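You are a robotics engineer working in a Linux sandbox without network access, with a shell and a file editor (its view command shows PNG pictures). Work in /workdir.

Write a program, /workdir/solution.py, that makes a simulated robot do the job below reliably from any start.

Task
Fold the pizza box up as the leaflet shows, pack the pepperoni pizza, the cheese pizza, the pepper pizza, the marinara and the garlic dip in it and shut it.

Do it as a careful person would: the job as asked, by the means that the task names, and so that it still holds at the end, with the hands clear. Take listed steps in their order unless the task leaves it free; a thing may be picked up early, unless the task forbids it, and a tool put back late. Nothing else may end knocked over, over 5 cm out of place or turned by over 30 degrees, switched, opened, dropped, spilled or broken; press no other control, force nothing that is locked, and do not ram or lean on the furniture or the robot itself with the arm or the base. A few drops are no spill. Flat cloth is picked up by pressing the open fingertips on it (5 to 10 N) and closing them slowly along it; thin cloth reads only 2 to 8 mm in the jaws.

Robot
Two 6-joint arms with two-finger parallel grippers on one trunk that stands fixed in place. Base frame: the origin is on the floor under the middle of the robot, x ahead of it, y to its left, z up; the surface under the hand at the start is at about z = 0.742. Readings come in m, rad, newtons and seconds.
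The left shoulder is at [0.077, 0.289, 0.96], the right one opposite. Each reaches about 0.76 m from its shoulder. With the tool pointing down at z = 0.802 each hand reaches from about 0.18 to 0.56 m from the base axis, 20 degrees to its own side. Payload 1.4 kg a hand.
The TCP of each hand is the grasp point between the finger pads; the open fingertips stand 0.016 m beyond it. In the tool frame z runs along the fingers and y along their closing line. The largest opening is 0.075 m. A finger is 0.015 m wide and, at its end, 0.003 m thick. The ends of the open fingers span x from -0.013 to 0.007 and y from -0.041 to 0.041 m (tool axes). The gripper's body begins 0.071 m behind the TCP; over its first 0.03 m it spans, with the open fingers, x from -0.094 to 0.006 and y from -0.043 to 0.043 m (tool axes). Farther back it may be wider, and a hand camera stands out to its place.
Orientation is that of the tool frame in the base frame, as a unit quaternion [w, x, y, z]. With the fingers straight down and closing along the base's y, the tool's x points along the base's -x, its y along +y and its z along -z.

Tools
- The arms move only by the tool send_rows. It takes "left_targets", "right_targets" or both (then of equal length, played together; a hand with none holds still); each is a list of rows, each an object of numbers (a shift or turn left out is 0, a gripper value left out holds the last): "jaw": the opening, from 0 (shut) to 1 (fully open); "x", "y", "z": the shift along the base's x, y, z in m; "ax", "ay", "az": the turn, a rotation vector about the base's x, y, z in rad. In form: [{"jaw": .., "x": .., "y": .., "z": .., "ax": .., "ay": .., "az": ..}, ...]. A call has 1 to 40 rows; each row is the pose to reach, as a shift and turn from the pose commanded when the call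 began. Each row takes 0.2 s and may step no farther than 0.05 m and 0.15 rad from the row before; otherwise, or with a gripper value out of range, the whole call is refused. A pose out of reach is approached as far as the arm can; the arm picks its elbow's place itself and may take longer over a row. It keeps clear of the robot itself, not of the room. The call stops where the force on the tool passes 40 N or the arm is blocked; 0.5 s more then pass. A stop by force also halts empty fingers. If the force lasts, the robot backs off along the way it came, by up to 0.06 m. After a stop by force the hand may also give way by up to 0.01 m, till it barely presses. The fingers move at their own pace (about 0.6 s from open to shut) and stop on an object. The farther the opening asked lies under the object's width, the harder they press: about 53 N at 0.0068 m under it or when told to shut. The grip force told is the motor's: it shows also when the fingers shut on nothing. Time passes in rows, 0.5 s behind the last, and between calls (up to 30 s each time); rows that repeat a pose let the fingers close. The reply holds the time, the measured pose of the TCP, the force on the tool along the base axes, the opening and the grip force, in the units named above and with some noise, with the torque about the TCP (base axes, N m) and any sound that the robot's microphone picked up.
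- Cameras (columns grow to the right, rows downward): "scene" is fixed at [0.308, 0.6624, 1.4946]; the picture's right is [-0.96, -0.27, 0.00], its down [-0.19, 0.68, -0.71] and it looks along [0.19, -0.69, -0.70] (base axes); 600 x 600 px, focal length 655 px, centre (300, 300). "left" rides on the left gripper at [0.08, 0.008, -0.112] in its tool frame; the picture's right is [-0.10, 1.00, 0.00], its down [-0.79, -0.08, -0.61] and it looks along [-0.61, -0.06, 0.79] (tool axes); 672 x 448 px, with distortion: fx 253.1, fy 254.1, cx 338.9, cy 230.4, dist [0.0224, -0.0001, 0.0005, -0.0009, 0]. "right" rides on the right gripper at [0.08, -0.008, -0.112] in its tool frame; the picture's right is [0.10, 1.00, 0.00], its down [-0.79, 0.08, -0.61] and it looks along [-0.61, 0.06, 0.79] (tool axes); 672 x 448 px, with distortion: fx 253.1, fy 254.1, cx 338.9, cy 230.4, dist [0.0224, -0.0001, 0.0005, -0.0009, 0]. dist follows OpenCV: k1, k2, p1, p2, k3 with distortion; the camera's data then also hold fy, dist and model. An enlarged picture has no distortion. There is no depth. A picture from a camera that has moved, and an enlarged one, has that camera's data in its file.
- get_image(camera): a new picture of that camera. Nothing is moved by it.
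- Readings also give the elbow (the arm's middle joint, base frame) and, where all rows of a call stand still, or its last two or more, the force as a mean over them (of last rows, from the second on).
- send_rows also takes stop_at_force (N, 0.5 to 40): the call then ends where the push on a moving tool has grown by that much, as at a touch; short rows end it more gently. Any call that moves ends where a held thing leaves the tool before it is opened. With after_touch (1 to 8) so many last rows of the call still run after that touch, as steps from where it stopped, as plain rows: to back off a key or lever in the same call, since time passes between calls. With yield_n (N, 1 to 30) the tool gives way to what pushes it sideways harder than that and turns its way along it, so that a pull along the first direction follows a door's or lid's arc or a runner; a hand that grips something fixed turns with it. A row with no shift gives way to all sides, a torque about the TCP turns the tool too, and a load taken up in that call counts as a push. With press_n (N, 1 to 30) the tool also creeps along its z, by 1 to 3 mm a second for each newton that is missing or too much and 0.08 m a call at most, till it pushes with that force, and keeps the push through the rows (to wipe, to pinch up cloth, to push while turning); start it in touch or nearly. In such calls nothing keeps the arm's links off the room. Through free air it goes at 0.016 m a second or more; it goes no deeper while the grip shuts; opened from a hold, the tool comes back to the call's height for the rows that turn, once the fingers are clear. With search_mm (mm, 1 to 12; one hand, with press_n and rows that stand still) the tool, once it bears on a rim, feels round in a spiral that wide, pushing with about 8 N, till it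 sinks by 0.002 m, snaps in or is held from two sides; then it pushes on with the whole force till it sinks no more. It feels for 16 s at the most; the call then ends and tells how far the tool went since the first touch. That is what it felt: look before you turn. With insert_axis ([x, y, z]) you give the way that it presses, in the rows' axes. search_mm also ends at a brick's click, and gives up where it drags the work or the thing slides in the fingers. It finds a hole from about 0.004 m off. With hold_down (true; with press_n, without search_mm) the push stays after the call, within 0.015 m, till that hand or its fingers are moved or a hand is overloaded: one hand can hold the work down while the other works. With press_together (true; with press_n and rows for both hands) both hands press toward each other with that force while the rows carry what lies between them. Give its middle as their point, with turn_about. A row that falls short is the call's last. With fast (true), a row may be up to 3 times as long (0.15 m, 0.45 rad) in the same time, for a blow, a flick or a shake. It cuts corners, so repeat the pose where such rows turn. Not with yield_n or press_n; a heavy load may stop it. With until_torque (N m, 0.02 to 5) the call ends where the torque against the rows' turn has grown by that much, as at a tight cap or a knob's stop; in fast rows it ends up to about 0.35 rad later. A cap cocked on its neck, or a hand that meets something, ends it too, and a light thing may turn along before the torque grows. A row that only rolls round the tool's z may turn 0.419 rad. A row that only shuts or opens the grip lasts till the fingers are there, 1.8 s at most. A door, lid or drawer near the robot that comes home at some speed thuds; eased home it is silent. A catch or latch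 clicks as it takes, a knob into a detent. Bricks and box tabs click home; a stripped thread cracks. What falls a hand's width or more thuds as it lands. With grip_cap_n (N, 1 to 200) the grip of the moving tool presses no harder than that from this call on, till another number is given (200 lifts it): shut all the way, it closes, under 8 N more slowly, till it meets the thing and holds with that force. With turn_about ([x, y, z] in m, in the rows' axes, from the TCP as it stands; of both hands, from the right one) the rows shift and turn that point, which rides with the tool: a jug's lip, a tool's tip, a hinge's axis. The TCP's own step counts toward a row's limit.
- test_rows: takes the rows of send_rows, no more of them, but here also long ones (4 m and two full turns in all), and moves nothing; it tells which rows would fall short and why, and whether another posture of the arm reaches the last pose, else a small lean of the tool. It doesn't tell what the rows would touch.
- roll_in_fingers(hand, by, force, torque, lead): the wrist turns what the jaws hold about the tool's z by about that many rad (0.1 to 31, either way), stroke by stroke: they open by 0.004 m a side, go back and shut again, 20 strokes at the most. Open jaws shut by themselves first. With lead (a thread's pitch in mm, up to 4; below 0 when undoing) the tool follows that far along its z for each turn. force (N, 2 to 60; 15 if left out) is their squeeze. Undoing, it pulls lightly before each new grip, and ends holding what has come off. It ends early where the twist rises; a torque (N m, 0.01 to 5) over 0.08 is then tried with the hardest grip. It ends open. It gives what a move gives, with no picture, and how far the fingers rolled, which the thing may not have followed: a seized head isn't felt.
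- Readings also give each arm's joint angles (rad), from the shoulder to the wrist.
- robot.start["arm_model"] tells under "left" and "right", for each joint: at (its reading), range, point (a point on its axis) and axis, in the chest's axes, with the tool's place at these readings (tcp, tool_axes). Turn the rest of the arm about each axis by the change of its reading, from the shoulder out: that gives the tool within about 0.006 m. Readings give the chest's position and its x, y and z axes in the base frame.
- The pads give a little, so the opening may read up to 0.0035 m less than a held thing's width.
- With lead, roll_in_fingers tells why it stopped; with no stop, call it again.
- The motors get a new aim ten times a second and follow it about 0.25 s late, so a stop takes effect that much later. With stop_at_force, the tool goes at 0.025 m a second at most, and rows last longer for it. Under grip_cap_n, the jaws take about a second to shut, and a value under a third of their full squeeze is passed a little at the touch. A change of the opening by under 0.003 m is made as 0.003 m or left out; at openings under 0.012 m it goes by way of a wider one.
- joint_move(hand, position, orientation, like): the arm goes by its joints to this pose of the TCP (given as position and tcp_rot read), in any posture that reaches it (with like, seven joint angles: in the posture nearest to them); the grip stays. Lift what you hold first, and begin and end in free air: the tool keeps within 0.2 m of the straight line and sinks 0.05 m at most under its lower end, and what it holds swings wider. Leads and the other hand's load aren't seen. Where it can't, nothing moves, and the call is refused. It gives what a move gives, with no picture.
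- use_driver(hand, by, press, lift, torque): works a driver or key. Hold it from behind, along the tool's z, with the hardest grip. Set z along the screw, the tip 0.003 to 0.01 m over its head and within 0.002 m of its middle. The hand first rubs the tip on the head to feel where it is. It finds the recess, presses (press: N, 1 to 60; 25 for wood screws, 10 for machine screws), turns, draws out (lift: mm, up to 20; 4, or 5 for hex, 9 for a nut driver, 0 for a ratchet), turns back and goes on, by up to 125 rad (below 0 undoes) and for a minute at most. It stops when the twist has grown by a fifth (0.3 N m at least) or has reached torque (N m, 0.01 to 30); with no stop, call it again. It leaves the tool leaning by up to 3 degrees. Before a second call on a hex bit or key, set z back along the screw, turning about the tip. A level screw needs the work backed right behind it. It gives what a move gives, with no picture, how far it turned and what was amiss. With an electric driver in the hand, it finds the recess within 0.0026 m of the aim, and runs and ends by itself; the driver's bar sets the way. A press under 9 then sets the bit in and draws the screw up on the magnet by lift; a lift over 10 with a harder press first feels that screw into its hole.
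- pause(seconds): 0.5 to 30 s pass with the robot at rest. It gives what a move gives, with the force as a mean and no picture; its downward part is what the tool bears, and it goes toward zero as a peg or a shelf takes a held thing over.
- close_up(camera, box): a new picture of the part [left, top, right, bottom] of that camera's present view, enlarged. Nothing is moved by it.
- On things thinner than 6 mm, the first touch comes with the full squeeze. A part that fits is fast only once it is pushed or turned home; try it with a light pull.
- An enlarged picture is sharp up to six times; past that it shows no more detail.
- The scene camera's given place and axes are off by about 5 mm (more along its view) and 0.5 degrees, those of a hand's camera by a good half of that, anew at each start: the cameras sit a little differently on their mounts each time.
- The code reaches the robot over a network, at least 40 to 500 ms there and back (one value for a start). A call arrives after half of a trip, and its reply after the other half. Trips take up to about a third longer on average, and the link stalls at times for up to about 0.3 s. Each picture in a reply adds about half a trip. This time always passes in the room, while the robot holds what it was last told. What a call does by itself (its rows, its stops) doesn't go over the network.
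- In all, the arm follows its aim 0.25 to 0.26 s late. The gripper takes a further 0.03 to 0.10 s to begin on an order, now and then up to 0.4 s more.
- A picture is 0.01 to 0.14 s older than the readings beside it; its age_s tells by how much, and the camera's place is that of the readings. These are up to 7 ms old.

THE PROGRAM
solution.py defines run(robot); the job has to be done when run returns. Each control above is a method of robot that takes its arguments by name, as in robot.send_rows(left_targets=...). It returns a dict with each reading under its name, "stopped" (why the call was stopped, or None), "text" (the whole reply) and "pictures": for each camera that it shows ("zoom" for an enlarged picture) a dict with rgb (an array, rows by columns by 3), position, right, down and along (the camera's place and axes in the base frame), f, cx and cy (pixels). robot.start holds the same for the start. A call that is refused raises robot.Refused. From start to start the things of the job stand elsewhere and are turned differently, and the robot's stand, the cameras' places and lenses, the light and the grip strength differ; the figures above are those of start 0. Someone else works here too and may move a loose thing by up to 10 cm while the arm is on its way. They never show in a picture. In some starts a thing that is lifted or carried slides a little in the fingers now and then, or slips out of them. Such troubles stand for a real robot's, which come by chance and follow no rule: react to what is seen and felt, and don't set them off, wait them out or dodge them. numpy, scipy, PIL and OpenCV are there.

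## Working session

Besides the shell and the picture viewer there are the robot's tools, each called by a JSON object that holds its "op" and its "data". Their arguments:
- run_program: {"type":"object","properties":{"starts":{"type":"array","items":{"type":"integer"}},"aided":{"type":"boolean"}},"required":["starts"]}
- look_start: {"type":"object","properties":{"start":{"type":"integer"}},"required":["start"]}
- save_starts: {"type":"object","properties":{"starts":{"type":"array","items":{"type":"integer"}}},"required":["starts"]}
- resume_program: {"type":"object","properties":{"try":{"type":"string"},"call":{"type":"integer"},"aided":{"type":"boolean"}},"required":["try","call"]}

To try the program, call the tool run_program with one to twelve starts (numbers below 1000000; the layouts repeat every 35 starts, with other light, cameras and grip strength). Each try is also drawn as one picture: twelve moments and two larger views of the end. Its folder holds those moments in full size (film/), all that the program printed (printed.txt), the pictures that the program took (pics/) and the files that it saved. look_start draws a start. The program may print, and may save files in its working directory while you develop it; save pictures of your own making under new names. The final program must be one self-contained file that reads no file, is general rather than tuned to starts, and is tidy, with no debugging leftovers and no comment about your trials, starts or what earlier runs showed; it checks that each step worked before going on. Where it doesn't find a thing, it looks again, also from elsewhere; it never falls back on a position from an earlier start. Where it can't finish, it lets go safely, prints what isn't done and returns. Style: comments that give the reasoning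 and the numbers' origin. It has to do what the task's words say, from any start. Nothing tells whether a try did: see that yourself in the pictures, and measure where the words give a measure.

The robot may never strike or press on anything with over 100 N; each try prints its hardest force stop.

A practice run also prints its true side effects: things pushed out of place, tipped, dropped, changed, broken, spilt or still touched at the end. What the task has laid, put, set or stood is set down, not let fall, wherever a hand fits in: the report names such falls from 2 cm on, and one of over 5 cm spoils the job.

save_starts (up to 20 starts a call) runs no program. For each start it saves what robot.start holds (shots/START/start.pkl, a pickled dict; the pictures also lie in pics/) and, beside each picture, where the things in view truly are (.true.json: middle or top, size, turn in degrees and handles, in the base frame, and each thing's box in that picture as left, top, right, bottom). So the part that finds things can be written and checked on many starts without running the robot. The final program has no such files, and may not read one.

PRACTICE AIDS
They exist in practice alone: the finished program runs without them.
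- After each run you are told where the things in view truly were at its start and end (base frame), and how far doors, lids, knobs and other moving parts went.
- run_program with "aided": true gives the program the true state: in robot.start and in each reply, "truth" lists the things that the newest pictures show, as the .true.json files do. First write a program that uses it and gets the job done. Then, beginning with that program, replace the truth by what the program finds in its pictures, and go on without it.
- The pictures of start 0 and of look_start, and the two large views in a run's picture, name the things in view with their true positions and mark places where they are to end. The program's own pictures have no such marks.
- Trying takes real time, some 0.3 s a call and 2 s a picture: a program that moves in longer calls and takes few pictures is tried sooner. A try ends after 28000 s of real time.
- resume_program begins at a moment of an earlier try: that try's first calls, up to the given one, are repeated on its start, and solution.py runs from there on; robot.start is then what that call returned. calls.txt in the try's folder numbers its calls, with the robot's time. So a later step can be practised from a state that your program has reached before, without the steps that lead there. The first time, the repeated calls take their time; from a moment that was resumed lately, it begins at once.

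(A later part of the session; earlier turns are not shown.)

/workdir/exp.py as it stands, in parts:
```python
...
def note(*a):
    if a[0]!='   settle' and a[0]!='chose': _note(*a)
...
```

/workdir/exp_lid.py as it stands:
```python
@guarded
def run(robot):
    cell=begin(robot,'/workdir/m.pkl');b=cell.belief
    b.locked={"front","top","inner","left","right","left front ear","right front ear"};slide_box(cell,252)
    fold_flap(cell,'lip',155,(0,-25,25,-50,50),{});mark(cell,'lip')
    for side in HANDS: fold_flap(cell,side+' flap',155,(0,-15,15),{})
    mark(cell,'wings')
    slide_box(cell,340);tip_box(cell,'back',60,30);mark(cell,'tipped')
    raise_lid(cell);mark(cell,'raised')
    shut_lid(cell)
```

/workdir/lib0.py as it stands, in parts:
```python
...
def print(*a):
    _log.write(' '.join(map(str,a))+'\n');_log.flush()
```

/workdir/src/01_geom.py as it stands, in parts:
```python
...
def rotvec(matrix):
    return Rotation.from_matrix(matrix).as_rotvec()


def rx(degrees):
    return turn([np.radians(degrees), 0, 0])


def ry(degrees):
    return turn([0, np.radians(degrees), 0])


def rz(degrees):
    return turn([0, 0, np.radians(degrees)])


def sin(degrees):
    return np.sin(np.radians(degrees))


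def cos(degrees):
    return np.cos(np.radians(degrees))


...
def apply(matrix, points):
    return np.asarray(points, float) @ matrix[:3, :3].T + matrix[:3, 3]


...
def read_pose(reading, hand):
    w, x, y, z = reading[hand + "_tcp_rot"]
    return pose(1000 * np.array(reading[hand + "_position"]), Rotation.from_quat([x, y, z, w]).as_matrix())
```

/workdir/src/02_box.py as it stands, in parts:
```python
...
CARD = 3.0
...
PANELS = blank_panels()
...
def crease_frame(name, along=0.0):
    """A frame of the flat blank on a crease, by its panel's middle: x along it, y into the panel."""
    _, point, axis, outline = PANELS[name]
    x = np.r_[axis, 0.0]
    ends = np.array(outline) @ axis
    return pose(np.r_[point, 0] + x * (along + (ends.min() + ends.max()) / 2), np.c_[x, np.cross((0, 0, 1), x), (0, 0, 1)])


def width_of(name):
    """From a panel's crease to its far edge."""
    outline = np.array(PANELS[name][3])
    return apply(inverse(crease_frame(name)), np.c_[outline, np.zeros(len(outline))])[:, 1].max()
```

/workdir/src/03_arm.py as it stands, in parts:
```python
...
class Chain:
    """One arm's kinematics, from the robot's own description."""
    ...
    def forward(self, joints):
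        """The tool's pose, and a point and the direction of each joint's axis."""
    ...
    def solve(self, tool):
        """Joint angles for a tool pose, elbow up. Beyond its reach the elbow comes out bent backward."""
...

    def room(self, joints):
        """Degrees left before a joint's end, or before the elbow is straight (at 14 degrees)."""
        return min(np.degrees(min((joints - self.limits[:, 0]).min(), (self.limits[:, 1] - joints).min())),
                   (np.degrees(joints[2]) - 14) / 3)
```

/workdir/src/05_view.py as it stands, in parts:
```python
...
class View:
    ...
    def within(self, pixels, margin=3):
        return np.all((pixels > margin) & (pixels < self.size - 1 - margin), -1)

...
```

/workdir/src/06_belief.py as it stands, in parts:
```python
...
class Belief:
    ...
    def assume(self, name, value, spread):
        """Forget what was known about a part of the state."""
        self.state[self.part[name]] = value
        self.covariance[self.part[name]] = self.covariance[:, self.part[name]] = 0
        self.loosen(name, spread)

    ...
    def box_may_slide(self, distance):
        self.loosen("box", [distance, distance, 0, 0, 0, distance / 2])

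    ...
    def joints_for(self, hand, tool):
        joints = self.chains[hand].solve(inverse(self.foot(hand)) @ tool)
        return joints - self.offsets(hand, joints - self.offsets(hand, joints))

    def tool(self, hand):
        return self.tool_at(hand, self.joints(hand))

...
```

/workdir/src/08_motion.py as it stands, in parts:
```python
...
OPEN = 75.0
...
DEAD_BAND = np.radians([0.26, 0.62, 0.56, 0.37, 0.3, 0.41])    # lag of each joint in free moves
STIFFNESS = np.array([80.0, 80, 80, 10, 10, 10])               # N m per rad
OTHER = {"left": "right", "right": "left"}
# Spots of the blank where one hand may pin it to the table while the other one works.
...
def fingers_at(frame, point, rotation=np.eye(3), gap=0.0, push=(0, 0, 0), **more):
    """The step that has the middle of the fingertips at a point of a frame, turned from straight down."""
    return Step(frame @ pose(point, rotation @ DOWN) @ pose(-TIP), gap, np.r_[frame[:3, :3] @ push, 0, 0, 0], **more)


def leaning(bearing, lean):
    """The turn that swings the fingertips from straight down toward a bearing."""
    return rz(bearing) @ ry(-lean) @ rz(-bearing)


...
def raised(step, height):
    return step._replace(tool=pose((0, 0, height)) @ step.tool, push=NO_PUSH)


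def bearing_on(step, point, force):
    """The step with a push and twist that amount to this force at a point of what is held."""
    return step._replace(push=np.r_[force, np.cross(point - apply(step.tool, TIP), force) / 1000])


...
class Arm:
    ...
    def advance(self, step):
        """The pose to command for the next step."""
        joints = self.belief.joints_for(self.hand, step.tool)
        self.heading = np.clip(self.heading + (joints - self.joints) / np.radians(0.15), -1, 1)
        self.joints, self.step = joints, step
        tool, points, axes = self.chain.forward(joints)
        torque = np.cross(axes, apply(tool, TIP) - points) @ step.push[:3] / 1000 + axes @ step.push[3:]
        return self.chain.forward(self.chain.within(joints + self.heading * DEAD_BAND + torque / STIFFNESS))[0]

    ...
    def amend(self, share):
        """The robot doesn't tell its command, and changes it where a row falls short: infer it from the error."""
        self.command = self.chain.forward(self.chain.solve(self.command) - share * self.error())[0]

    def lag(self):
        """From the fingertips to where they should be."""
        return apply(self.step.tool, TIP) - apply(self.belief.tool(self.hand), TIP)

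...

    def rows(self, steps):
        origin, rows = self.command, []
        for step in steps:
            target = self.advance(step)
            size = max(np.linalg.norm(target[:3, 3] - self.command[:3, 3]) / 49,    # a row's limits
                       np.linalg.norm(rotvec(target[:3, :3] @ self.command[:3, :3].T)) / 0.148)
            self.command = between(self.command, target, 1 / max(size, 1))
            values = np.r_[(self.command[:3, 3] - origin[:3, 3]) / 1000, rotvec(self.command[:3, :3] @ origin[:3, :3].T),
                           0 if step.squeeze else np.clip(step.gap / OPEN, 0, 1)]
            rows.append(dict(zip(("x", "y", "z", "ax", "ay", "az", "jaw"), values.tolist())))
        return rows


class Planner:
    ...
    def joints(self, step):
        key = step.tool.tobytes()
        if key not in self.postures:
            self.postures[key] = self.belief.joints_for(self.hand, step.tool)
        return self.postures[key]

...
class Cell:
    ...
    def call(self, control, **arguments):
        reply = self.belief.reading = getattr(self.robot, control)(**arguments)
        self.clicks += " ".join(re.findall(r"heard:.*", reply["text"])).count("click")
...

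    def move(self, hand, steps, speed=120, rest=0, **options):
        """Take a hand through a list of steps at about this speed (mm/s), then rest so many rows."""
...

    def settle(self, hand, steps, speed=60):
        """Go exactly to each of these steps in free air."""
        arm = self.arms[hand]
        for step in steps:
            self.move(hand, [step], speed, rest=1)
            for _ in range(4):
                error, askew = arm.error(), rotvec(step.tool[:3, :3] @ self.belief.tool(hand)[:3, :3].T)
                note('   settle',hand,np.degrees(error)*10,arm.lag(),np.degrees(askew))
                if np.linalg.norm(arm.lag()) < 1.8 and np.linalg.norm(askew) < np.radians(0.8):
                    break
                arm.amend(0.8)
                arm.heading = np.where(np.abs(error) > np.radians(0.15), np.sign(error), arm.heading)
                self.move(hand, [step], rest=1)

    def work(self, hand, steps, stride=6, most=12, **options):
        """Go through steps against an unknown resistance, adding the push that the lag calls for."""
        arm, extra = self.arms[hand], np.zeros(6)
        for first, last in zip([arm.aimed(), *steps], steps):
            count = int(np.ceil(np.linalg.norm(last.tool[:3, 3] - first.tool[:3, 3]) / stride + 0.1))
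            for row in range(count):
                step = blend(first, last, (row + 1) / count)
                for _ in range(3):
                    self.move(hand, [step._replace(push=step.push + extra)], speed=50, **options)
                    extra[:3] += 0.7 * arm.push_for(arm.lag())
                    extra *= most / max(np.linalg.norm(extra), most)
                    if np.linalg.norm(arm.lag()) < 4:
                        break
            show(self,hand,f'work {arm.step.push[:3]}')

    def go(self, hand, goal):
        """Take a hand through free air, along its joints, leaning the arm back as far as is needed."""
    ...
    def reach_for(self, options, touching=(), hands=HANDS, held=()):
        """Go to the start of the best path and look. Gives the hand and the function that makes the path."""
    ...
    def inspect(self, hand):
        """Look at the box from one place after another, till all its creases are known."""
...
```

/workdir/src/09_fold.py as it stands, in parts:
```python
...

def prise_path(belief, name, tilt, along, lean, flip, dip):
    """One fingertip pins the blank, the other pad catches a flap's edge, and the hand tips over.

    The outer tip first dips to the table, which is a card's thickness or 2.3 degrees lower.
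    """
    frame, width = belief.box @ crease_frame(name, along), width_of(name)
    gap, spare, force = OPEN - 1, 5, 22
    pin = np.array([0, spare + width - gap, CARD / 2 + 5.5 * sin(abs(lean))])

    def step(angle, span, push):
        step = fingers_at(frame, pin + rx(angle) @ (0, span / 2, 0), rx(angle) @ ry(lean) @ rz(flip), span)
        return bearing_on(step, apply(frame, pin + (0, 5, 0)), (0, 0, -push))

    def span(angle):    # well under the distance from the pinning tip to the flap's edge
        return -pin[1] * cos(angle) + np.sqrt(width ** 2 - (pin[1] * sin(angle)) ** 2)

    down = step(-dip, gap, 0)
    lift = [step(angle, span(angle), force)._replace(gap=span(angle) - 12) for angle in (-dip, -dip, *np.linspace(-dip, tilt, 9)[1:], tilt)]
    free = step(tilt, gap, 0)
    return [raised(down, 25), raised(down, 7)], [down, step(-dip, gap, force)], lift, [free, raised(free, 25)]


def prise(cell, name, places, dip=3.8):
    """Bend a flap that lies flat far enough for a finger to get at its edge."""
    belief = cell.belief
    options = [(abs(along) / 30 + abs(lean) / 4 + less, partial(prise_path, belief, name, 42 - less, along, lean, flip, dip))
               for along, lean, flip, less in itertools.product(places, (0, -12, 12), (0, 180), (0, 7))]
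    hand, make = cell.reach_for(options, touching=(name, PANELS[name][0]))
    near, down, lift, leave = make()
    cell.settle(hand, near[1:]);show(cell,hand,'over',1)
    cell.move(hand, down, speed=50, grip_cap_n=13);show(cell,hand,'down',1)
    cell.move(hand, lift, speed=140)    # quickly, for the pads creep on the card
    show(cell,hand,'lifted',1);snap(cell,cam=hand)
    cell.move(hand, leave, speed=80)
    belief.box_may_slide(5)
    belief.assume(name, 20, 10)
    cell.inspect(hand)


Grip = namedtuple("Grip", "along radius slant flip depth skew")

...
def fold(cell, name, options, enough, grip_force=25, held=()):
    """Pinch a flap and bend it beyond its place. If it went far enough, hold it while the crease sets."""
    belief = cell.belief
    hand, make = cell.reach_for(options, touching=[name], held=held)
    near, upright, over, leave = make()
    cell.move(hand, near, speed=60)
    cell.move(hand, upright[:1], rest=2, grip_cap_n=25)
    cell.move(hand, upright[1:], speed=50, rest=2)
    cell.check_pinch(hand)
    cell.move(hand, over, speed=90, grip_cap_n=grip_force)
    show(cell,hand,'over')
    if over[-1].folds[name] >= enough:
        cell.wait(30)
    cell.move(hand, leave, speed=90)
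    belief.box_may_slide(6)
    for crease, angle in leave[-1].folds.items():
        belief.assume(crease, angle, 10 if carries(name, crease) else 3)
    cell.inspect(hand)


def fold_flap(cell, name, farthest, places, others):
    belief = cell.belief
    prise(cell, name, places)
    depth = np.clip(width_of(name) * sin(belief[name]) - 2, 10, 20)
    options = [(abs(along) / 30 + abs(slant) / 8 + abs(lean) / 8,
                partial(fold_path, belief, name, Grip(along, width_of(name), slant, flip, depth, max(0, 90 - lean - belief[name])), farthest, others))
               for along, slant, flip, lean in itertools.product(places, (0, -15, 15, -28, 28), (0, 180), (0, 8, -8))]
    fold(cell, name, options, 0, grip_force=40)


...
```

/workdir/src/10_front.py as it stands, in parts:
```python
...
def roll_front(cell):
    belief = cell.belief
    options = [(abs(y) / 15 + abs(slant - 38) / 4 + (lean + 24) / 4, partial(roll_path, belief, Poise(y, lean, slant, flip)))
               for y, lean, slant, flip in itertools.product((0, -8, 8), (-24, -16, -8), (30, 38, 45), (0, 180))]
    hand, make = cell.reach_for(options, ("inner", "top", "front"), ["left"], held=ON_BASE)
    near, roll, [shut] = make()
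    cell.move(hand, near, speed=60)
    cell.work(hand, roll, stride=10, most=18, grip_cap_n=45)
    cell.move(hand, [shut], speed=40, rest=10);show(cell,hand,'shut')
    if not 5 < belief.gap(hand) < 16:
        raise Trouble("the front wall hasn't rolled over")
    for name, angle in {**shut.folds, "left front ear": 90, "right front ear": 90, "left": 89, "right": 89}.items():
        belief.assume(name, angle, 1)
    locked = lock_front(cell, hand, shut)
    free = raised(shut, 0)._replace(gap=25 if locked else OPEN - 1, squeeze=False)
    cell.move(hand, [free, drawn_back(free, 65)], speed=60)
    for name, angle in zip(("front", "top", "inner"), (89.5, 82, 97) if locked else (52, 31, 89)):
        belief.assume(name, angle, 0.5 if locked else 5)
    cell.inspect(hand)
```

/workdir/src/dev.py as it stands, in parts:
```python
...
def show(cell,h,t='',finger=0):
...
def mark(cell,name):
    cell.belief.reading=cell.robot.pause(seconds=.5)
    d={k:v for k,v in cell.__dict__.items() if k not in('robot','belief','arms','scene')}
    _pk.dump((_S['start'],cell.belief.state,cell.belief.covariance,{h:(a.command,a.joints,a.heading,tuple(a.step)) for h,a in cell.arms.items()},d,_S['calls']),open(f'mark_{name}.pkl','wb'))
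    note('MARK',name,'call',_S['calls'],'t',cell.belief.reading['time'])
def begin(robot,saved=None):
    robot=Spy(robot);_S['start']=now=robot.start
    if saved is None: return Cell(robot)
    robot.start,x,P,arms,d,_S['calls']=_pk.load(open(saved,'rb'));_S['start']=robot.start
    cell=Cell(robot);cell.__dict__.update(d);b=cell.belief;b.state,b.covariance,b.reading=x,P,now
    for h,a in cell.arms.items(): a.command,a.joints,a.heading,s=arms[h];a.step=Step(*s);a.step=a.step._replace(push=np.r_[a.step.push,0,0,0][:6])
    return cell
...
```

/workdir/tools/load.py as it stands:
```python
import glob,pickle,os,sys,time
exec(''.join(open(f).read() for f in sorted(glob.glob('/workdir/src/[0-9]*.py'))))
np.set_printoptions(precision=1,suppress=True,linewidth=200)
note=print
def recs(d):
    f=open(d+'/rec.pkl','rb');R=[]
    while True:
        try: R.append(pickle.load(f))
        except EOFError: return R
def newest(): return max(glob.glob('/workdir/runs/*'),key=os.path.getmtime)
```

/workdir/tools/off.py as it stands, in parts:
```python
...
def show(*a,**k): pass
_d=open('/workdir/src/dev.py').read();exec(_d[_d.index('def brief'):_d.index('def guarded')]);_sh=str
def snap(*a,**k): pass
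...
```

```bash
cd /workdir && python3 - <<'E'
p='src/09_fold.py';s=open(p).read()
a=s.index('def prise_path(');b=s.index('Grip = named')
s=s[:a]+'''def prise_path(belief, name, tilt, along, lean, flip, dip):
    """One fingertip pins the blank, the other pad catches a flap's edge, and the hand tips over.

    The outer tip first dips to the table, which is a card's thickness or 2.3 degrees lower. Card slips at
    0.4 of its load, so the arm pushes inward to share the squeeze between the pinning tip and the table.
    """
    frame, width = belief.box @ crease_frame(name, along), width_of(name)
    gap, spare, force = OPEN - 1, 5, 28
    pin = np.array([0, spare + width - gap, CARD / 2 + 5.5 * sin(abs(lean))])

    def step(angle, span, down=0, inward=0):
        step = fingers_at(frame, pin + rx(angle) @ (0, span / 2, 0), rx(angle) @ ry(lean) @ rz(flip), span)
        return bearing_on(step, apply(frame, pin + (0, 12 * (angle < 0), 0)), frame[:3, :3] @ (0, -inward, -down))

    def gripping(angle, inward):
        span = -pin[1] * cos(angle) + np.sqrt(width ** 2 - (pin[1] * sin(angle)) ** 2)
        return step(angle, span, force, inward)._replace(gap=span - 12)

    over, free = step(-dip, gap), step(tilt, gap)
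    lift = [gripping(share * tilt, 6 - 5 * share) for share in np.linspace(0, 1, 4)]
    return [raised(over, 25), raised(over, 8)], [over, step(-dip, gap, force)], [gripping(-dip, 8.5)], lift, [free, raised(free, 25)]


def prise(cell, name, places, dip=3.9):
    """Bend a flap that lies flat far enough for a finger to get at its edge."""
    belief = cell.belief
    options = [(abs(along) / 30 + abs(lean) / 4 + less, partial(prise_path, belief, name, 40 - less, along, lean, flip, dip))
               for along, lean, flip, less in itertools.product(places, (0, -12, 12), (0, 180), (0, 7))]
    hand, make = cell.reach_for(options, touching=(name, PANELS[name][0]))
    near, down, catch, lift, leave = make()
    cell.settle(hand, near[1:])
    cell.move(hand, down, speed=50)
    cell.move(hand, catch, rest=2, grip_cap_n=22);show(cell,hand,'caught')
    cell.move(hand, lift, speed=90)
    show(cell,hand,'lifted')
    cell.move(hand, leave, speed=80)
    belief.box_may_slide(6)
    belief.assume(name, 25, 10)
    cell.inspect(hand)


'''+s[b:]
s=s.replace("    cell.move(hand, near, speed=60)\n    cell.move(hand, upright[:1]","    cell.settle(hand, near)\n    cell.move(hand, upright[:1]")
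open(p,'w').write(s)
p='src/08_motion.py';s=open(p).read()
s=s.replace("""        return self.chain.forward(self.chain.within(joints + self.heading * DEAD_BAND + torque / STIFFNESS))[0]""","""        lead = torque / STIFFNESS
        lead /= max(1, np.abs(lead).max() / LONGEST_LEAD)
        return self.chain.forward(self.chain.within(joints + self.heading * DEAD_BAND + lead))[0]""")
s=s.replace('OTHER = {','LONGEST_LEAD = np.radians(21)    # a joint that lags by 30 degrees counts as blocked\nOTHER = {')
s=s.replace("                note('   settle',hand,np.degrees(error)*10,arm.lag(),np.degrees(askew))\n","                if _==3: note('   settle',hand,np.degrees(error)*10,arm.lag(),np.degrees(askew))\n")
open(p,'w').write(s)
p='src/dev.py';s=open(p).read()
s=s.replace("if k not in('robot','belief','arms','scene')}","if k not in('robot','belief','arms','scene')};d['_locked']=cell.belief.locked")
s=s.replace("b.state,b.covariance,b.reading=x,P,now","b.state,b.covariance,b.reading=x,P,now;b.locked=d.get('_locked',set())")
open(p,'w').write(s)
p='src/10_front.py';s=open(p).read()
s=s.replace("""        belief.assume(name, angle, 0.5 if locked else 5)
""","""        belief.assume(name, angle, 0.5 if locked else 5)
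    if locked:
        belief.locked = {"front", "top", "inner", "left", "right", "left front ear", "right front ear"}
""")
open(p,'w').write(s)
E
echo "Cell.settle=lambda s,h,steps,speed=60:s.move(h,steps,speed)
Arm.amend=lambda s,k:None" >> tools/off.py
sed 's/;slide_box(cell,252)//' exp_lid.py > exp.py; ./dry; ./mk
```

```text
  > room 12(J6@7) trunk 65@8 other 368@10 card 30@9 clutter 60@8 /11 cost 0
chose right 0.0 prise_path (lip 40 0 0 0 4) None
  > room 4(J4@11) trunk 49@11 other 363@19 card 3@11 clutter 60@11 /20 cost 7
chose right 7.0 fold_path (lip (0 43 0 0 16 57) 155 {}) None
  > room 21(J3@0) trunk 61@0 other 277@0 card 5@9 clutter 14@2 /11 cost 3
chose right 3.0 prise_path (left flap 40 0 -12 0 4) None
  > room 24(J3@3) trunk 68@1 other 275@0 card -1@1 clutter 16@1 /21 cost 44
chose right 43.7 fold_path (left flap (-15 42 -15 0 16 65) 155 {}) None
  > room 23(J3@8) trunk 70@10 other 347@10 card 5@9 clutter -0@2 /11 cost 5
chose right 4.7 prise_path (right flap 40 0 12 180 4) None
  > room 20(J5@12) trunk 64@0 other 305@12 card -1@1 clutter 2@1 /21 cost 61
chose right 60.9 fold_path (right flap (0 42 28 180 16 65) 155 {}) None
  > room 32(J3@6) trunk 16@1 other 384@0 card 5@2 clutter 30@1 /7 cost 0
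chose right 0.2 slide_path (right (-35 50 0 180 25 0) (340 -154 737)) None
  > room 7(J3@7) trunk 17@0 other 247@0 card 10@4 clutter 40@1 /15 cost 5
chose right 4.5 tip_path (left (35 50 -48 0 28 0) back 60) None
  > room 9(J3@1) trunk 64@7 other 219@8 card 10@7 clutter 8@1 /12 cost 2
chose left 2.2 raise_path (1 (-21 79 57)) [-25.  35.   0.]
  > room 6(J4@0) trunk 24@9 other 441@6 card 14@9 clutter 15@9 /10 cost 6
chose right 6.4 shut_path (-1 (-0 -82 57)) [-71.9  76.   49.6]
```

{"op": "resume_program", "data": {"try": "055_start10", "call": 324, "aided": true}}

```text
start 10: the program ran to its end; ended at 989 s after 23 calls; force stops 0; side effects: none; picture: runs/060_start10/film.png
truly, at the start (base frame, m): pizza box middle [0.381, -0.158, 0.737], turned -94.0 degrees; pepperoni pizza middle [0.582, 0.08, 0.753], turned -96.0 degrees; pizza box inside top [0.383, -0.158, 0.738], turned -94.0 degrees; cheese pizza middle [0.509, 0.088, 0.753], turned -94.0 degrees; pepper pizza middle [0.435, 0.096, 0.753], turned -97.0 degrees; marinara middle [0.368, 0.144, 0.754], turned -96.0 degrees; garlic dip middle [0.359, 0.065, 0.754], turned -96.0 degrees; orange t-shirt middle [0.399, 0.347, 0.762], its own corners (two of the hem, then the upper outer ends) [[0.416, 0.289, 0.741], [0.373, 0.32, 0.737], [0.434, 0.352, 0.736], [0.254, 0.362, 0.742]], the middle of its top edge [0.366, 0.391, 0.737], 20% lying open; pizza box left front ear middle [0.286, -0.036, 0.737], turned to -0.0 degrees (shut 90.0, open 0.0); pizza box wall top middle [0.252, -0.15, 0.737], turned to -0.0 degrees (shut 90.0, open 0.0); pizza box front wall middle [0.28, -0.152, 0.737], turned to -0.0 degrees (shut 90.0, open 0.0); pizza box inner wall middle [0.225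, -0.148, 0.737], turned to 0.0 degrees (shut 90.0, open 0.0); wooden serving board middle [0.468, 0.093, 0.739], turned -96.0 degrees; pizza box left side middle [0.388, -0.042, 0.737], turned to 0.0 degrees (shut 90.0, open 0.0); pizza box right front ear middle [0.271, -0.268, 0.737], turned to -0.0 degrees (shut 90.0, open 0.0); yo-yo middle [0.592, 0.209, 0.751], turned -96.0 degrees
truly, at the end (base frame, m): pizza box middle [0.238, -0.15, 0.737], turned -93.0 degrees; pepperoni pizza middle [0.582, 0.08, 0.753], turned -96.0 degrees; pizza box inside top [0.24, -0.15, 0.738], turned -93.0 degrees; cheese pizza middle [0.509, 0.088, 0.753], turned -94.0 degrees; pepper pizza middle [0.435, 0.096, 0.753], turned -97.0 degrees; marinara middle [0.368, 0.144, 0.754], turned -96.0 degrees; garlic dip middle [0.359, 0.065, 0.754], turned -96.0 degrees; pizza box lid flap middle [0.527, -0.167, 0.737], turned to -0.0 degrees (shut 90.0, open 0.0); pizza box lid middle [0.435, -0.162, 0.737], turned to 0.0 degrees (shut 90.0, open 0.0); pizza box right lid wing middle [0.432, -0.267, 0.737], turned to 0.2 degrees (shut 90.0, open 0.0); pizza box left lid wing middle [0.445, -0.056, 0.737], turned to 0.5 degrees (shut 90.0, open 0.0); pizza box back wall middle [0.339, -0.156, 0.737], turned to -0.0 degrees (shut 90.0, open 0.0); orange t-shirt middle [0.399, 0.347, 0.762], its own corners (two of the hem, then the upper outer ends) [[0.416, 0.289, 0.741], [0.373, 0.32, 0.737], [0.434, 0.352, 0.736], [0.254, 0.362, 0.742]], the middle of its top edge [0.366, 0.391, 0.737], 20% lying open; pizza box right back ear middle [0.314, -0.22, 0.762], turned to 75.9 degrees (shut 90.0, open 0.0); pizza box left back ear middle [0.319, -0.09, 0.762], turned to 81.7 degrees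 (shut 90.0, open 0.0); prize tray middle [0.504, -0.43, 0.75], turned -96.0 degrees
truly, parts that move: pizza box left front ear turns from 90 (shut) to 0 (open) degrees: -0 at the start, -0 to -0 on the way, -0 at the end; pizza box wall top turns from 90 (shut) to 0 (open) degrees: -0 at the start, -0 to -0 on the way, -0 at the end; pizza box front wall turns from 90 (shut) to 0 (open) degrees: -0 at the start, -0 to -0 on the way, -0 at the end; pizza box inner wall turns from 90 (shut) to 0 (open) degrees: 0 at the start, 0 to 0 on the way, 0 at the end; pizza box left side turns from 90 (shut) to 0 (open) degrees: 0 at the start, 0 to 88.7 on the way, 88.7 at the end; pizza box right front ear turns from 90 (shut) to 0 (open) degrees: -0 at the start, -0 to -0 on the way, -0 at the end; pizza box left back ear turns from 90 (shut) to 0 (open) degrees: 81.7 at the start, 81.7 to 81.7 on the way, 81.7 at the end; pizza box right back ear turns from 90 (shut) to 0 (open) degrees: 75.9 at the start, 75.9 to 75.9 on the way, 75.9 at the end
```

```bash
cd /workdir && ./last 4 0.5 'snap*'
```

```text
runs/060_start10
chose right 0.0 prise_path (lip 40 0 0 0 4) None
  look 326_right q=0.91 E dbox=[-2.7  0.7  0.1  0.5] T lbe=82 rbe=76 box=(252 -152 737 y-3 t0)
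#329 caught r tip [278.3  -0.8  -6.6] err [-0.1 -0.8 -5.8] rot [-0.4 -0.1  0.3] F [ 8.4  1.5 23.7] gap 57.8/2 
#330 lifted r tip [260.4  -1.6   9.3] err [ -6.4  -1.6 -11.3] rot [-0.5  2.1  0.2] F [ 6.2  2.  16.1] gap 47.5/0 T box=(249 -151 737 y-3 t0)
  look 333_right q=0.96  T L=89 R=89 box=(247 -151 737 y-3 t0)
chose right 16.5 fold_path (lip (25 43 0 180 10 98) 155 {}) None
   settle right [-0.2  0.4 26.6 -6.6 -0.7 -3.7] [ -9.3  -2.9 -12.9] [-0.6  1.9  0.4]
   settle right [-0.7  7.2 -6.6 -8.3 -0.1  0.4] [ 4.1  0.6 -3.2] [ 0.2 -0.7 -0.1]
Traceback (most recent call last):
  File "solution.py", line 1708, in run
    try: f(robot)
         ~^^^^^^^
  File "solution.py", line 1730, in run
    fold_flap(cell,'lip',155,(0,-25,25,-50,50),{});mark(cell,'lip')
    ~~~~~~~~~^^^^^^^^^^^^^^^^^^^^^^^^^^^^^^^^^^^^^
  File "solution.py", line 1353, in fold_flap
    fold(cell, name, options, 0, grip_force=40)
    ~~~~^^^^^^^^^^^^^^^^^^^^^^^^^^^^^^^^^^^^^^^
  File "solution.py", line 1334, in fold
    cell.check_pinch(hand)
    ~~~~~~~~~~~~~~~~^^^^^^
  File "solution.py", line 1169, in check_pinch
    raise Trouble(f"the {hand} hand has missed the card")
<run_path>.Trouble: the right hand has missed the card

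0ls: cannot access 'runs/060_start10/snap*': No such file or directory
Traceback (most recent call last):
  File "/workdir/tools/mont.py", line 8, in <module>
    w=max(i.width for i in ims);h=max(i.height for i in ims)
ValueError: max() iterable argument is empty
```

```bash
cd /workdir && python3 - <<'E'
exec(open('tools/load.py').read())
np.set_printoptions(precision=2)
st=pickle.load(open('shots/10/start.pkl','rb'));ch=Chain(st,'right')
for f in sorted(glob.glob('runs/060_start10/look_*right.pkl')):
    r=pickle.load(open(f,'rb'))[0][2];q=np.delete(r['right_joint angles'],2);print(np.degrees(q),np.degrees(ch.solve(read_pose(r,'right'))-q))
for r in pickle.load(open(f'runs/060_start10/lags.pkl','rb')):
    if r[1]>=334: print(r[1],'want',np.degrees(r[4][1:4]),'cmd-want',np.degrees(r[3]-r[4])[1:4],'meas',np.degrees(r[5])[1:4],r[6][1:4])
E
grep -c reach runs/060_start10/log.txt
```

```text
[ 11.52  60.1   60.68  61.48  90.58 104.11] [ 0.04  0.04 -0.04  0.05  0.05  0.05]
[ 39.71  30.08  85.89  74.08 105.08 -48.59] [ 0.    0.    0.02  0.01  0.06 -0.03]
[ 17.07  72.42  36.38  61.08  93.79 -70.47] [ 0.06 -0.16  0.32 -0.17 -0.01 -0.04]
334 want [72.67 36.45 61.84] cmd-want [ 0.62 -0.56 -0.37] meas [72.26 36.71 60.91] [ 1. -1. -1.]
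336 want [71.04 39.62 59.9 ] cmd-want [-0.62  0.56 -0.37] meas [71.62 40.4  59.97] [-1.  1. -1.]
337 want [71.04 39.62 59.9 ] cmd-want [-0.62 -0.56 -0.37] meas [70.84 38.59 59.39] [-1. -1. -1.]
338 want [71.04 39.62 59.9 ] cmd-want [0.62 0.56 0.37] meas [71.29 40.03 60.57] [1. 1. 1.]
339 want [71.04 39.62 59.9 ] cmd-want [-0.62 -0.56 -0.37] meas [71.01 36.96 60.56] [-1. -1. -1.]
340 want [71.04 39.62 59.9 ] cmd-want [-0.62  0.56 -0.37] meas [71.12 40.8  59.53] [-1.  1. -1.]
341 want [75.3  37.87 57.39] cmd-want [ 0.62 -0.56 -0.37] meas [73.94 39.53 57.72] [ 1. -1. -1.]
342 want [75.3  37.87 57.39] cmd-want [ 0.62 -0.56 -0.37] meas [74.79 37.85 58.79] [ 1. -1. -1.]
343 want [75.3  37.87 57.39] cmd-want [ 0.62 -0.56 -0.37] meas [75.28 36.91 59.45] [ 1. -1. -1.]
344 want [75.3  37.87 57.39] cmd-want [ 0.62  0.56 -0.37] meas [74.58 38.53 58.22] [ 1.  1. -1.]
345 want [75.3  37.87 57.39] cmd-want [ 0.62 -0.56 -0.37] meas [75.34 36.91 59.34] [ 1. -1. -1.]
346 want [75.3  37.87 57.39] cmd-want [ 0.62 -0.56 -0.37] meas [75.34 36.91 59.34] [ 1. -1. -1.]
347 want [47.11 84.17 39.48] cmd-want [-0.62  0.56 -0.37] meas [49.91 85.01 34.78] [-1.  1. -1.]
0
```

```bash
cd /workdir && python3 - <<'E'
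p='src/08_motion.py';s=open(p).read()
s=s.replace('''    def rows(self, steps):
        origin, rows = self.command, []
''','''    def rows(self, steps, eased=False):
        """The rows for these steps. Eased rows share the whole change of the command evenly."""
        origin, rows = self.command, []
''')
s=s.replace("1 / max(size, 1))","1 / max(size, 1, eased * (len(steps) - len(rows))))")
open(p,'w').write(s)
E
cat > exp.py <<'E'
@guarded
def run(robot):
    cell=begin(robot,'/workdir/m.pkl');b=cell.belief;g=np.random.default_rng(1);hand='right';arm=cell.arms[hand]
    for n,gain,thr in ((1,.8,.15),(4,.8,.15),(8,.8,.15),(6,1,9)):
      g=np.random.default_rng(1);k=0;note('rows',n,gain,thr)
      while k<6:
        st=fingers_at(np.eye(4),(g.uniform(400,570),g.uniform(-280,0),g.uniform(800,830)),leaning(g.uniform(-90,90),g.uniform(0,20))@rz(g.uniform(-70,70)))
        if b.chains[hand].room(b.joints_for(hand,st.tool))<4: continue
        k+=1;cell.go(hand,raised(st,30));cell.move(hand,[st],60,rest=1);out=[]
        for i in range(5):
            askew=rotvec(st.tool[:3,:3]@b.tool(hand)[:3,:3].T);out.append('%4.1f/%.1f'%(np.linalg.norm(arm.lag()),np.degrees(np.linalg.norm(askew))))
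            if i==4: break
            error=arm.error();arm.amend(gain);arm.heading=np.where(np.abs(error)>np.radians(thr),np.sign(error),arm.heading)
            cell.call('send_rows',right_targets=arm.rows([st]*n,True)+[])
        note('  J3 %3.0f'%np.degrees(arm.joints[2]),*out)
E
./mk
```

```text
(no output)
```

{"op": "resume_program", "data": {"try": "055_start10", "call": 324, "aided": true}}

```text
start 10: the program ran to its end; ended at 1189 s after 144 calls; force stops 0; side effects: none; picture: runs/061_start10/film.png
truly, at the start (base frame, m): pizza box middle [0.381, -0.158, 0.737], turned -94.0 degrees; pepperoni pizza middle [0.582, 0.08, 0.753], turned -96.0 degrees; pizza box inside top [0.383, -0.158, 0.738], turned -94.0 degrees; cheese pizza middle [0.509, 0.088, 0.753], turned -94.0 degrees; pepper pizza middle [0.435, 0.096, 0.753], turned -97.0 degrees; marinara middle [0.368, 0.144, 0.754], turned -96.0 degrees; garlic dip middle [0.359, 0.065, 0.754], turned -96.0 degrees; orange t-shirt middle [0.399, 0.347, 0.762], its own corners (two of the hem, then the upper outer ends) [[0.416, 0.289, 0.741], [0.373, 0.32, 0.737], [0.434, 0.352, 0.736], [0.254, 0.362, 0.742]], the middle of its top edge [0.366, 0.391, 0.737], 20% lying open; pizza box left front ear middle [0.286, -0.036, 0.737], turned to -0.0 degrees (shut 90.0, open 0.0); pizza box wall top middle [0.252, -0.15, 0.737], turned to -0.0 degrees (shut 90.0, open 0.0); pizza box front wall middle [0.28, -0.152, 0.737], turned to -0.0 degrees (shut 90.0, open 0.0); pizza box inner wall middle [0.225, -0.148, 0.737], turned to 0.0 degrees (shut 90.0, open 0.0); wooden serving board middle [0.468, 0.093, 0.739], turned -96.0 degrees; pizza box left side middle [0.388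, -0.042, 0.737], turned to 0.0 degrees (shut 90.0, open 0.0); pizza box right front ear middle [0.271, -0.268, 0.737], turned to -0.0 degrees (shut 90.0, open 0.0); yo-yo middle [0.592, 0.209, 0.751], turned -96.0 degrees
truly, at the end (base frame, m): pizza box middle [0.252, -0.152, 0.737], turned -93.0 degrees; pepperoni pizza middle [0.582, 0.08, 0.753], turned -96.0 degrees; pizza box inside top [0.253, -0.152, 0.738], turned -93.0 degrees; cheese pizza middle [0.509, 0.088, 0.753], turned -94.0 degrees; pepper pizza middle [0.435, 0.096, 0.753], turned -97.0 degrees; marinara middle [0.368, 0.144, 0.754], turned -96.0 degrees; garlic dip middle [0.359, 0.065, 0.754], turned -96.0 degrees; pizza box left lid wing middle [0.456, -0.055, 0.737], turned to 0.5 degrees (shut 90.0, open 0.0); pizza box left back ear middle [0.332, -0.09, 0.762], turned to 81.7 degrees (shut 90.0, open 0.0); pizza box lid middle [0.449, -0.16, 0.737], turned to -0.1 degrees (shut 90.0, open 0.0); pizza box back wall middle [0.353, -0.156, 0.737], turned to 0.1 degrees (shut 90.0, open 0.0); wooden serving board middle [0.468, 0.093, 0.739], turned -96.0 degrees; orange t-shirt middle [0.399, 0.347, 0.762], its own corners (two of the hem, then the upper outer ends) [[0.416, 0.289, 0.741], [0.373, 0.32, 0.737], [0.434, 0.352, 0.736], [0.254, 0.362, 0.742]], the middle of its top edge [0.366, 0.391, 0.737], 20% lying open; pizza box left side middle [0.256, -0.06, 0.761], turned to 88.7 degrees (shut 90.0, open 0.0); pizza box lid flap middle [0.54, -0.164, 0.737], turned to 0.2 degrees (shut 90.0, open 0.0); pizza box right back ear middle [0.328, -0.22, 0.762], turned to 75.9 degrees (shut 90.0, open 0.0)
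truly, parts that move: pizza box left front ear turns from 90 (shut) to 0 (open) degrees: -0 at the start, -0 to -0 on the way, -0 at the end; pizza box wall top turns from 90 (shut) to 0 (open) degrees: -0 at the start, -0 to -0 on the way, -0 at the end; pizza box front wall turns from 90 (shut) to 0 (open) degrees: -0 at the start, -0 to -0 on the way, -0 at the end; pizza box inner wall turns from 90 (shut) to 0 (open) degrees: 0 at the start, 0 to 0 on the way, 0 at the end; pizza box left side turns from 90 (shut) to 0 (open) degrees: 0 at the start, 0 to 88.7 on the way, 88.7 at the end; pizza box right front ear turns from 90 (shut) to 0 (open) degrees: -0 at the start, -0 to -0 on the way, -0 at the end; pizza box left back ear turns from 90 (shut) to 0 (open) degrees: 81.7 at the start, 81.7 to 81.7 on the way, 81.7 at the end; pizza box right back ear turns from 90 (shut) to 0 (open) degrees: 75.9 at the start, 75.9 to 75.9 on the way, 75.9 at the end
```

```bash
cd /workdir && ./last
```

```text
runs/061_start10
rows 1 0.80 0.15
  J3  60  0.5/0.2  2.2/0.4  1.8/0.3  4.0/0.7 10.0/1.1
  J3  97  2.4/0.4  2.3/0.2  1.4/0.4  0.5/0.4  0.3/0.1
  J3  88  2.1/0.3  1.6/0.1  1.1/0.4  1.8/0.3  0.9/0.4
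  J3  80  2.5/0.1  0.6/0.5  1.9/0.4  0.8/0.3  2.0/0.2
  J3  77  2.8/0.3  2.0/0.5  3.1/0.6  2.3/0.4  1.3/0.2
  J3  67  2.2/0.4  1.1/0.2  1.4/0.2  1.4/0.5  1.7/0.4
rows 4 0.80 0.15
  J3  60  2.1/0.3  2.8/0.1  4.8/1.1  2.4/0.5  2.5/0.2
  J3  97  2.3/0.3  2.5/0.3  1.6/0.3  1.8/0.6  1.2/0.4
  J3  88  2.3/0.2  1.7/0.2  3.1/0.7  3.7/0.0  4.2/0.1
  J3  80  1.7/0.2  1.3/0.1  2.7/0.1  1.5/0.5  2.2/0.5
  J3  77  2.8/0.4  4.2/0.7  4.4/0.7  1.5/0.4  3.3/0.6
  J3  67  3.0/0.2  2.3/0.2  1.3/0.2  1.8/0.3  1.6/0.3
rows 8 0.80 0.15
  J3  60  3.7/0.4  2.2/0.2  1.8/0.4  3.0/0.3  3.7/0.4
  J3  97  2.1/0.3  3.8/0.5  3.6/0.5  2.7/0.4  2.2/0.3
  J3  88  1.3/0.4  2.5/0.0  2.0/0.2  1.3/0.2  1.3/0.1
  J3  80  1.2/0.2  0.6/0.2  1.5/0.1  4.1/0.8  6.4/1.0
  J3  77  2.3/0.3  2.1/0.2  4.0/0.7  1.7/0.5  1.0/0.3
  J3  67  3.6/0.3  2.9/0.2  2.1/0.2  4.1/0.2  3.0/0.2
rows 6 1 9
  J3  60  3.7/0.3  1.4/0.2  2.9/0.3  2.5/0.4  1.1/0.3
  J3  97  2.8/0.7  4.5/0.7  2.7/0.7  2.4/0.6  2.3/0.4
  J3  88  1.6/0.2  3.0/0.4  3.6/0.4  1.7/0.2  1.1/0.1
  J3  80  1.2/0.5  1.1/0.4  3.0/0.3  2.9/0.4  3.0/0.6
  J3  77  5.9/0.8  5.0/0.7  3.5/0.4  3.6/0.4  3.2/0.5
  J3  67  0.6/0.4  2.6/0.3  3.2/0.4  0.7/0.3  1.1/0.2
0
```

```bash
cd /workdir && python3 - <<'E'
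p='src/08_motion.py';s=open(p).read()
s=s.replace('''    def rows(self, steps, eased=False):
        """The rows for these steps. Eased rows share the whole change of the command evenly."""
''','''    def rows(self, steps):
''')
s=s.replace("1 / max(size, 1, eased * (len(steps) - len(rows))))","1 / max(size, 1))")
a=s.index('    def settle(');b=s.index('    def work(')
s=s[:a]+'''    def settle(self, hand, steps, speed=60):
        """Go to each of these steps in free air as exactly as the joints' friction allows."""
        arm = self.arms[hand]
        for step in steps:
            self.move(hand, [step], speed, rest=1)
            for _ in range(4):
                askew = rotvec(step.tool[:3, :3] @ self.belief.tool(hand)[:3, :3].T)
                if np.linalg.norm(arm.lag()) < 2.5 and np.linalg.norm(askew) < np.radians(0.7):
                    break
                arm.amend(0.6)
                self.move(hand, [step], rest=1)

'''+s[b:]
open(p,'w').write(s)
p='src/09_fold.py';s=open(p).read()
s=s.replace("gap=span - 12","gap=span - 22")
s=s.replace("    prise(cell, name, places)\n","    for dip in (3.3 if name=='lip' else 4.1,2.7,4.6):\n        if belief[name] < 14: prise(cell, name, places, dip)\n")
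open(p,'w').write(s)
E
sed 's/;slide_box(cell,252)//' exp_lid.py > exp.py; ./mk
```

```text
(no output)
```

{"op": "resume_program", "data": {"try": "055_start10", "call": 324, "aided": true}}

```text
start 10: the program ran to its end; ended at 1000 s after 23 calls; force stops 0; side effects: none; picture: runs/062_start10/film.png
truly, at the start (base frame, m): pizza box middle [0.381, -0.158, 0.737], turned -94.0 degrees; pepperoni pizza middle [0.582, 0.08, 0.753], turned -96.0 degrees; pizza box inside top [0.383, -0.158, 0.738], turned -94.0 degrees; cheese pizza middle [0.509, 0.088, 0.753], turned -94.0 degrees; pepper pizza middle [0.435, 0.096, 0.753], turned -97.0 degrees; marinara middle [0.368, 0.144, 0.754], turned -96.0 degrees; garlic dip middle [0.359, 0.065, 0.754], turned -96.0 degrees; orange t-shirt middle [0.399, 0.347, 0.762], its own corners (two of the hem, then the upper outer ends) [[0.416, 0.289, 0.741], [0.373, 0.32, 0.737], [0.434, 0.352, 0.736], [0.254, 0.362, 0.742]], the middle of its top edge [0.366, 0.391, 0.737], 20% lying open; pizza box left front ear middle [0.286, -0.036, 0.737], turned to -0.0 degrees (shut 90.0, open 0.0); pizza box wall top middle [0.252, -0.15, 0.737], turned to -0.0 degrees (shut 90.0, open 0.0); pizza box front wall middle [0.28, -0.152, 0.737], turned to -0.0 degrees (shut 90.0, open 0.0); pizza box inner wall middle [0.225, -0.148, 0.737], turned to 0.0 degrees (shut 90.0, open 0.0); wooden serving board middle [0.468, 0.093, 0.739], turned -96.0 degrees; pizza box left side middle [0.388, -0.042, 0.737], turned to 0.0 degrees (shut 90.0, open 0.0); pizza box right front ear middle [0.271, -0.268, 0.737], turned to -0.0 degrees (shut 90.0, open 0.0); yo-yo middle [0.592, 0.209, 0.751], turned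 -96.0 degrees
truly, at the end (base frame, m): pizza box middle [0.222, -0.15, 0.737], turned -94.0 degrees; pepperoni pizza middle [0.582, 0.08, 0.753], turned -96.0 degrees; pizza box inside top [0.223, -0.15, 0.738], turned -94.0 degrees; cheese pizza middle [0.509, 0.088, 0.753], turned -94.0 degrees; pepper pizza middle [0.435, 0.096, 0.753], turned -97.0 degrees; marinara middle [0.368, 0.144, 0.754], turned -96.0 degrees; garlic dip middle [0.359, 0.065, 0.754], turned -96.0 degrees; pizza box lid flap middle [0.507, -0.17, 0.746], turned to 28.6 degrees (shut 90.0, open 0.0); pizza box lid middle [0.418, -0.164, 0.737], turned to 0.0 degrees (shut 90.0, open 0.0); pizza box left lid wing middle [0.429, -0.059, 0.737], turned to 0.5 degrees (shut 90.0, open 0.0); pizza box right lid wing middle [0.414, -0.27, 0.737], turned to 0.2 degrees (shut 90.0, open 0.0); orange t-shirt middle [0.399, 0.347, 0.762], its own corners (two of the hem, then the upper outer ends) [[0.416, 0.289, 0.741], [0.373, 0.32, 0.737], [0.434, 0.352, 0.736], [0.254, 0.362, 0.742]], the middle of its top edge [0.366, 0.391, 0.737], 20% lying open; pizza box back wall middle [0.323, -0.157, 0.737], turned to -0.0 degrees (shut 90.0, open 0.0); pizza box right back ear middle [0.297, -0.221, 0.762], turned to 75.4 degrees (shut 90.0, open 0.0); pizza box left back ear middle [0.303, -0.091, 0.762], turned to 81.2 degrees (shut 90.0, open 0.0); prize tray middle [0.504, -0.43, 0.75], turned -96.0 degrees
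truly, parts that move: pizza box left front ear turns from 90 (shut) to 0 (open) degrees: -0 at the start, -0 to -0 on the way, -0 at the end; pizza box wall top turns from 90 (shut) to 0 (open) degrees: -0 at the start, -0 to -0 on the way, -0 at the end; pizza box front wall turns from 90 (shut) to 0 (open) degrees: -0 at the start, -0 to -0 on the way, -0 at the end; pizza box inner wall turns from 90 (shut) to 0 (open) degrees: 0 at the start, 0 to 0 on the way, 0 at the end; pizza box left side turns from 90 (shut) to 0 (open) degrees: 0 at the start, 0 to 88.7 on the way, 88.7 at the end; pizza box right front ear turns from 90 (shut) to 0 (open) degrees: -0 at the start, -0 to -0 on the way, -0 at the end; pizza box left back ear turns from 90 (shut) to 0 (open) degrees: 81.7 at the start, 81.2 to 81.7 on the way, 81.2 at the end; pizza box right back ear turns from 90 (shut) to 0 (open) degrees: 75.9 at the start, 75.4 to 75.9 on the way, 75.4 at the end
```

```bash
cd /workdir && N=90 ./last 4 0.5 'snap*'
```

```text
runs/062_start10
chose right 0.0 prise_path (lip 40 0 0 0 3) None
  look 326_right q=0.90  T lbe=82 rbe=76 box=(252 -152 737 y-3 t0)
#329 caught r tip [276.    0.3  -6.6] err [-2.4  0.3 -6.1] rot [-0.6  0.5  0.5] F [10.   1.8 23.9] gap 59.4/18 T box=(253 -152 737 y-3 t0)
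#330 lifted r tip [257.5  -2.5   6.2] err [ -9.3  -2.5 -14.4] rot [-1.   2.5  0.3] F [ 6.5  2.  15.5] gap 37.5/0 T lip=15 box=(245 -151 737 y-3 t0)
  look 333_right q=0.96  T L=89 R=89 box=(243 -152 737 y-3 t0)
chose right 0.0 prise_path (lip 40 0 0 0 3) None
  look 335_right q=0.93 E dbox=[-2.6  1.   0.1 -0. ] 
#341 caught r tip [272.7  -0.1  -5.9] err [-5.7 -0.1 -5.8] rot [-0.6  0.8  0.6] F [ 9.   1.2 24.1] gap 63.3/16 T box=(245 -151 737 y-3 t0)
#342 lifted r tip [254.2  -5.    6.9] err [-12.6  -5.  -13.7] rot [-1.8  3.   0.7] F [ 6.1  0.9 14.7] gap 37.5/6 T lbe=81 lip=60 rbe=75 box=(223 -150 737 y-4 t0)
  look 345_right q=0.94 E lip=34(29) T lip=29 box=(222 -150 737 y-4 t0)
chose right 14.2 fold_path (lip (0 43 0 180 20 48) 155 {}) None
  ~^^^^^^^
  File "solution.py", line 1729, in run
    fold_flap(cell,'lip',155,(0,-25,25,-50,50),{});mark(cell,'lip')
    ~~~~~~~~~^^^^^^^^^^^^^^^^^^^^^^^^^^^^^^^^^^^^^
  File "solution.py", line 1352, in fold_flap
    fold(cell, name, options, 0, grip_force=40)
    ~~~~^^^^^^^^^^^^^^^^^^^^^^^^^^^^^^^^^^^^^^^
  File "solution.py", line 1329, in fold
    cell.settle(hand, near)
    ~~~~~~~~~~~^^^^^^^^^^^^
  File "solution.py", line 1044, in settle
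    self.move(hand, [step], speed, rest=1)
    ~~~~~~~~~^^^^^^^^^^^^^^^^^^^^^^^^^^^^^
  File "solution.py", line 1024, in move
    raise Trouble(f"a path is out of the {hand} arm's reach")
<run_path>.Trouble: a path is out of the right arm's reach

0ls: cannot access 'runs/062_start10/snap*': No such file or directory
Traceback (most recent call last):
  File "/workdir/tools/mont.py", line 8, in <module>
    w=max(i.width for i in ims);h=max(i.height for i in ims)
ValueError: max() iterable argument is empty
```

```bash
cd /workdir && python3 - <<'E'
p='src/03_arm.py';s=open(p).read()
a=s.index('    def room(')
s=s[:a]+'''    def room(self, joints):
        """Degrees left before a joint's end, or half the mm left before the elbow is straight (at 14 degrees)."""
        bend = joints[2] - np.radians(14)
        return min(np.degrees(min((joints - self.limits[:, 0]).min(), (self.limits[:, 1] - joints).min())), 32 * bend * abs(bend))
'''
open(p,'w').write(s)
p='src/09_fold.py';s=open(p).read()
s=s.replace("""grip_cap_n=22);show(cell,hand,'caught')
    cell.move(hand, lift, speed=90)
""","""grip_cap_n=19);show(cell,hand,'caught')
    cell.move(hand, lift[:2], speed=90);show(cell,hand,'begun')
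    cell.move(hand, lift[2:], speed=90, grip_cap_n=12)
""")
s=s.replace("if belief[name] < 14","if belief[name] < 18")
open(p,'w').write(s)
E
./mk
```

```text
(no output)
```

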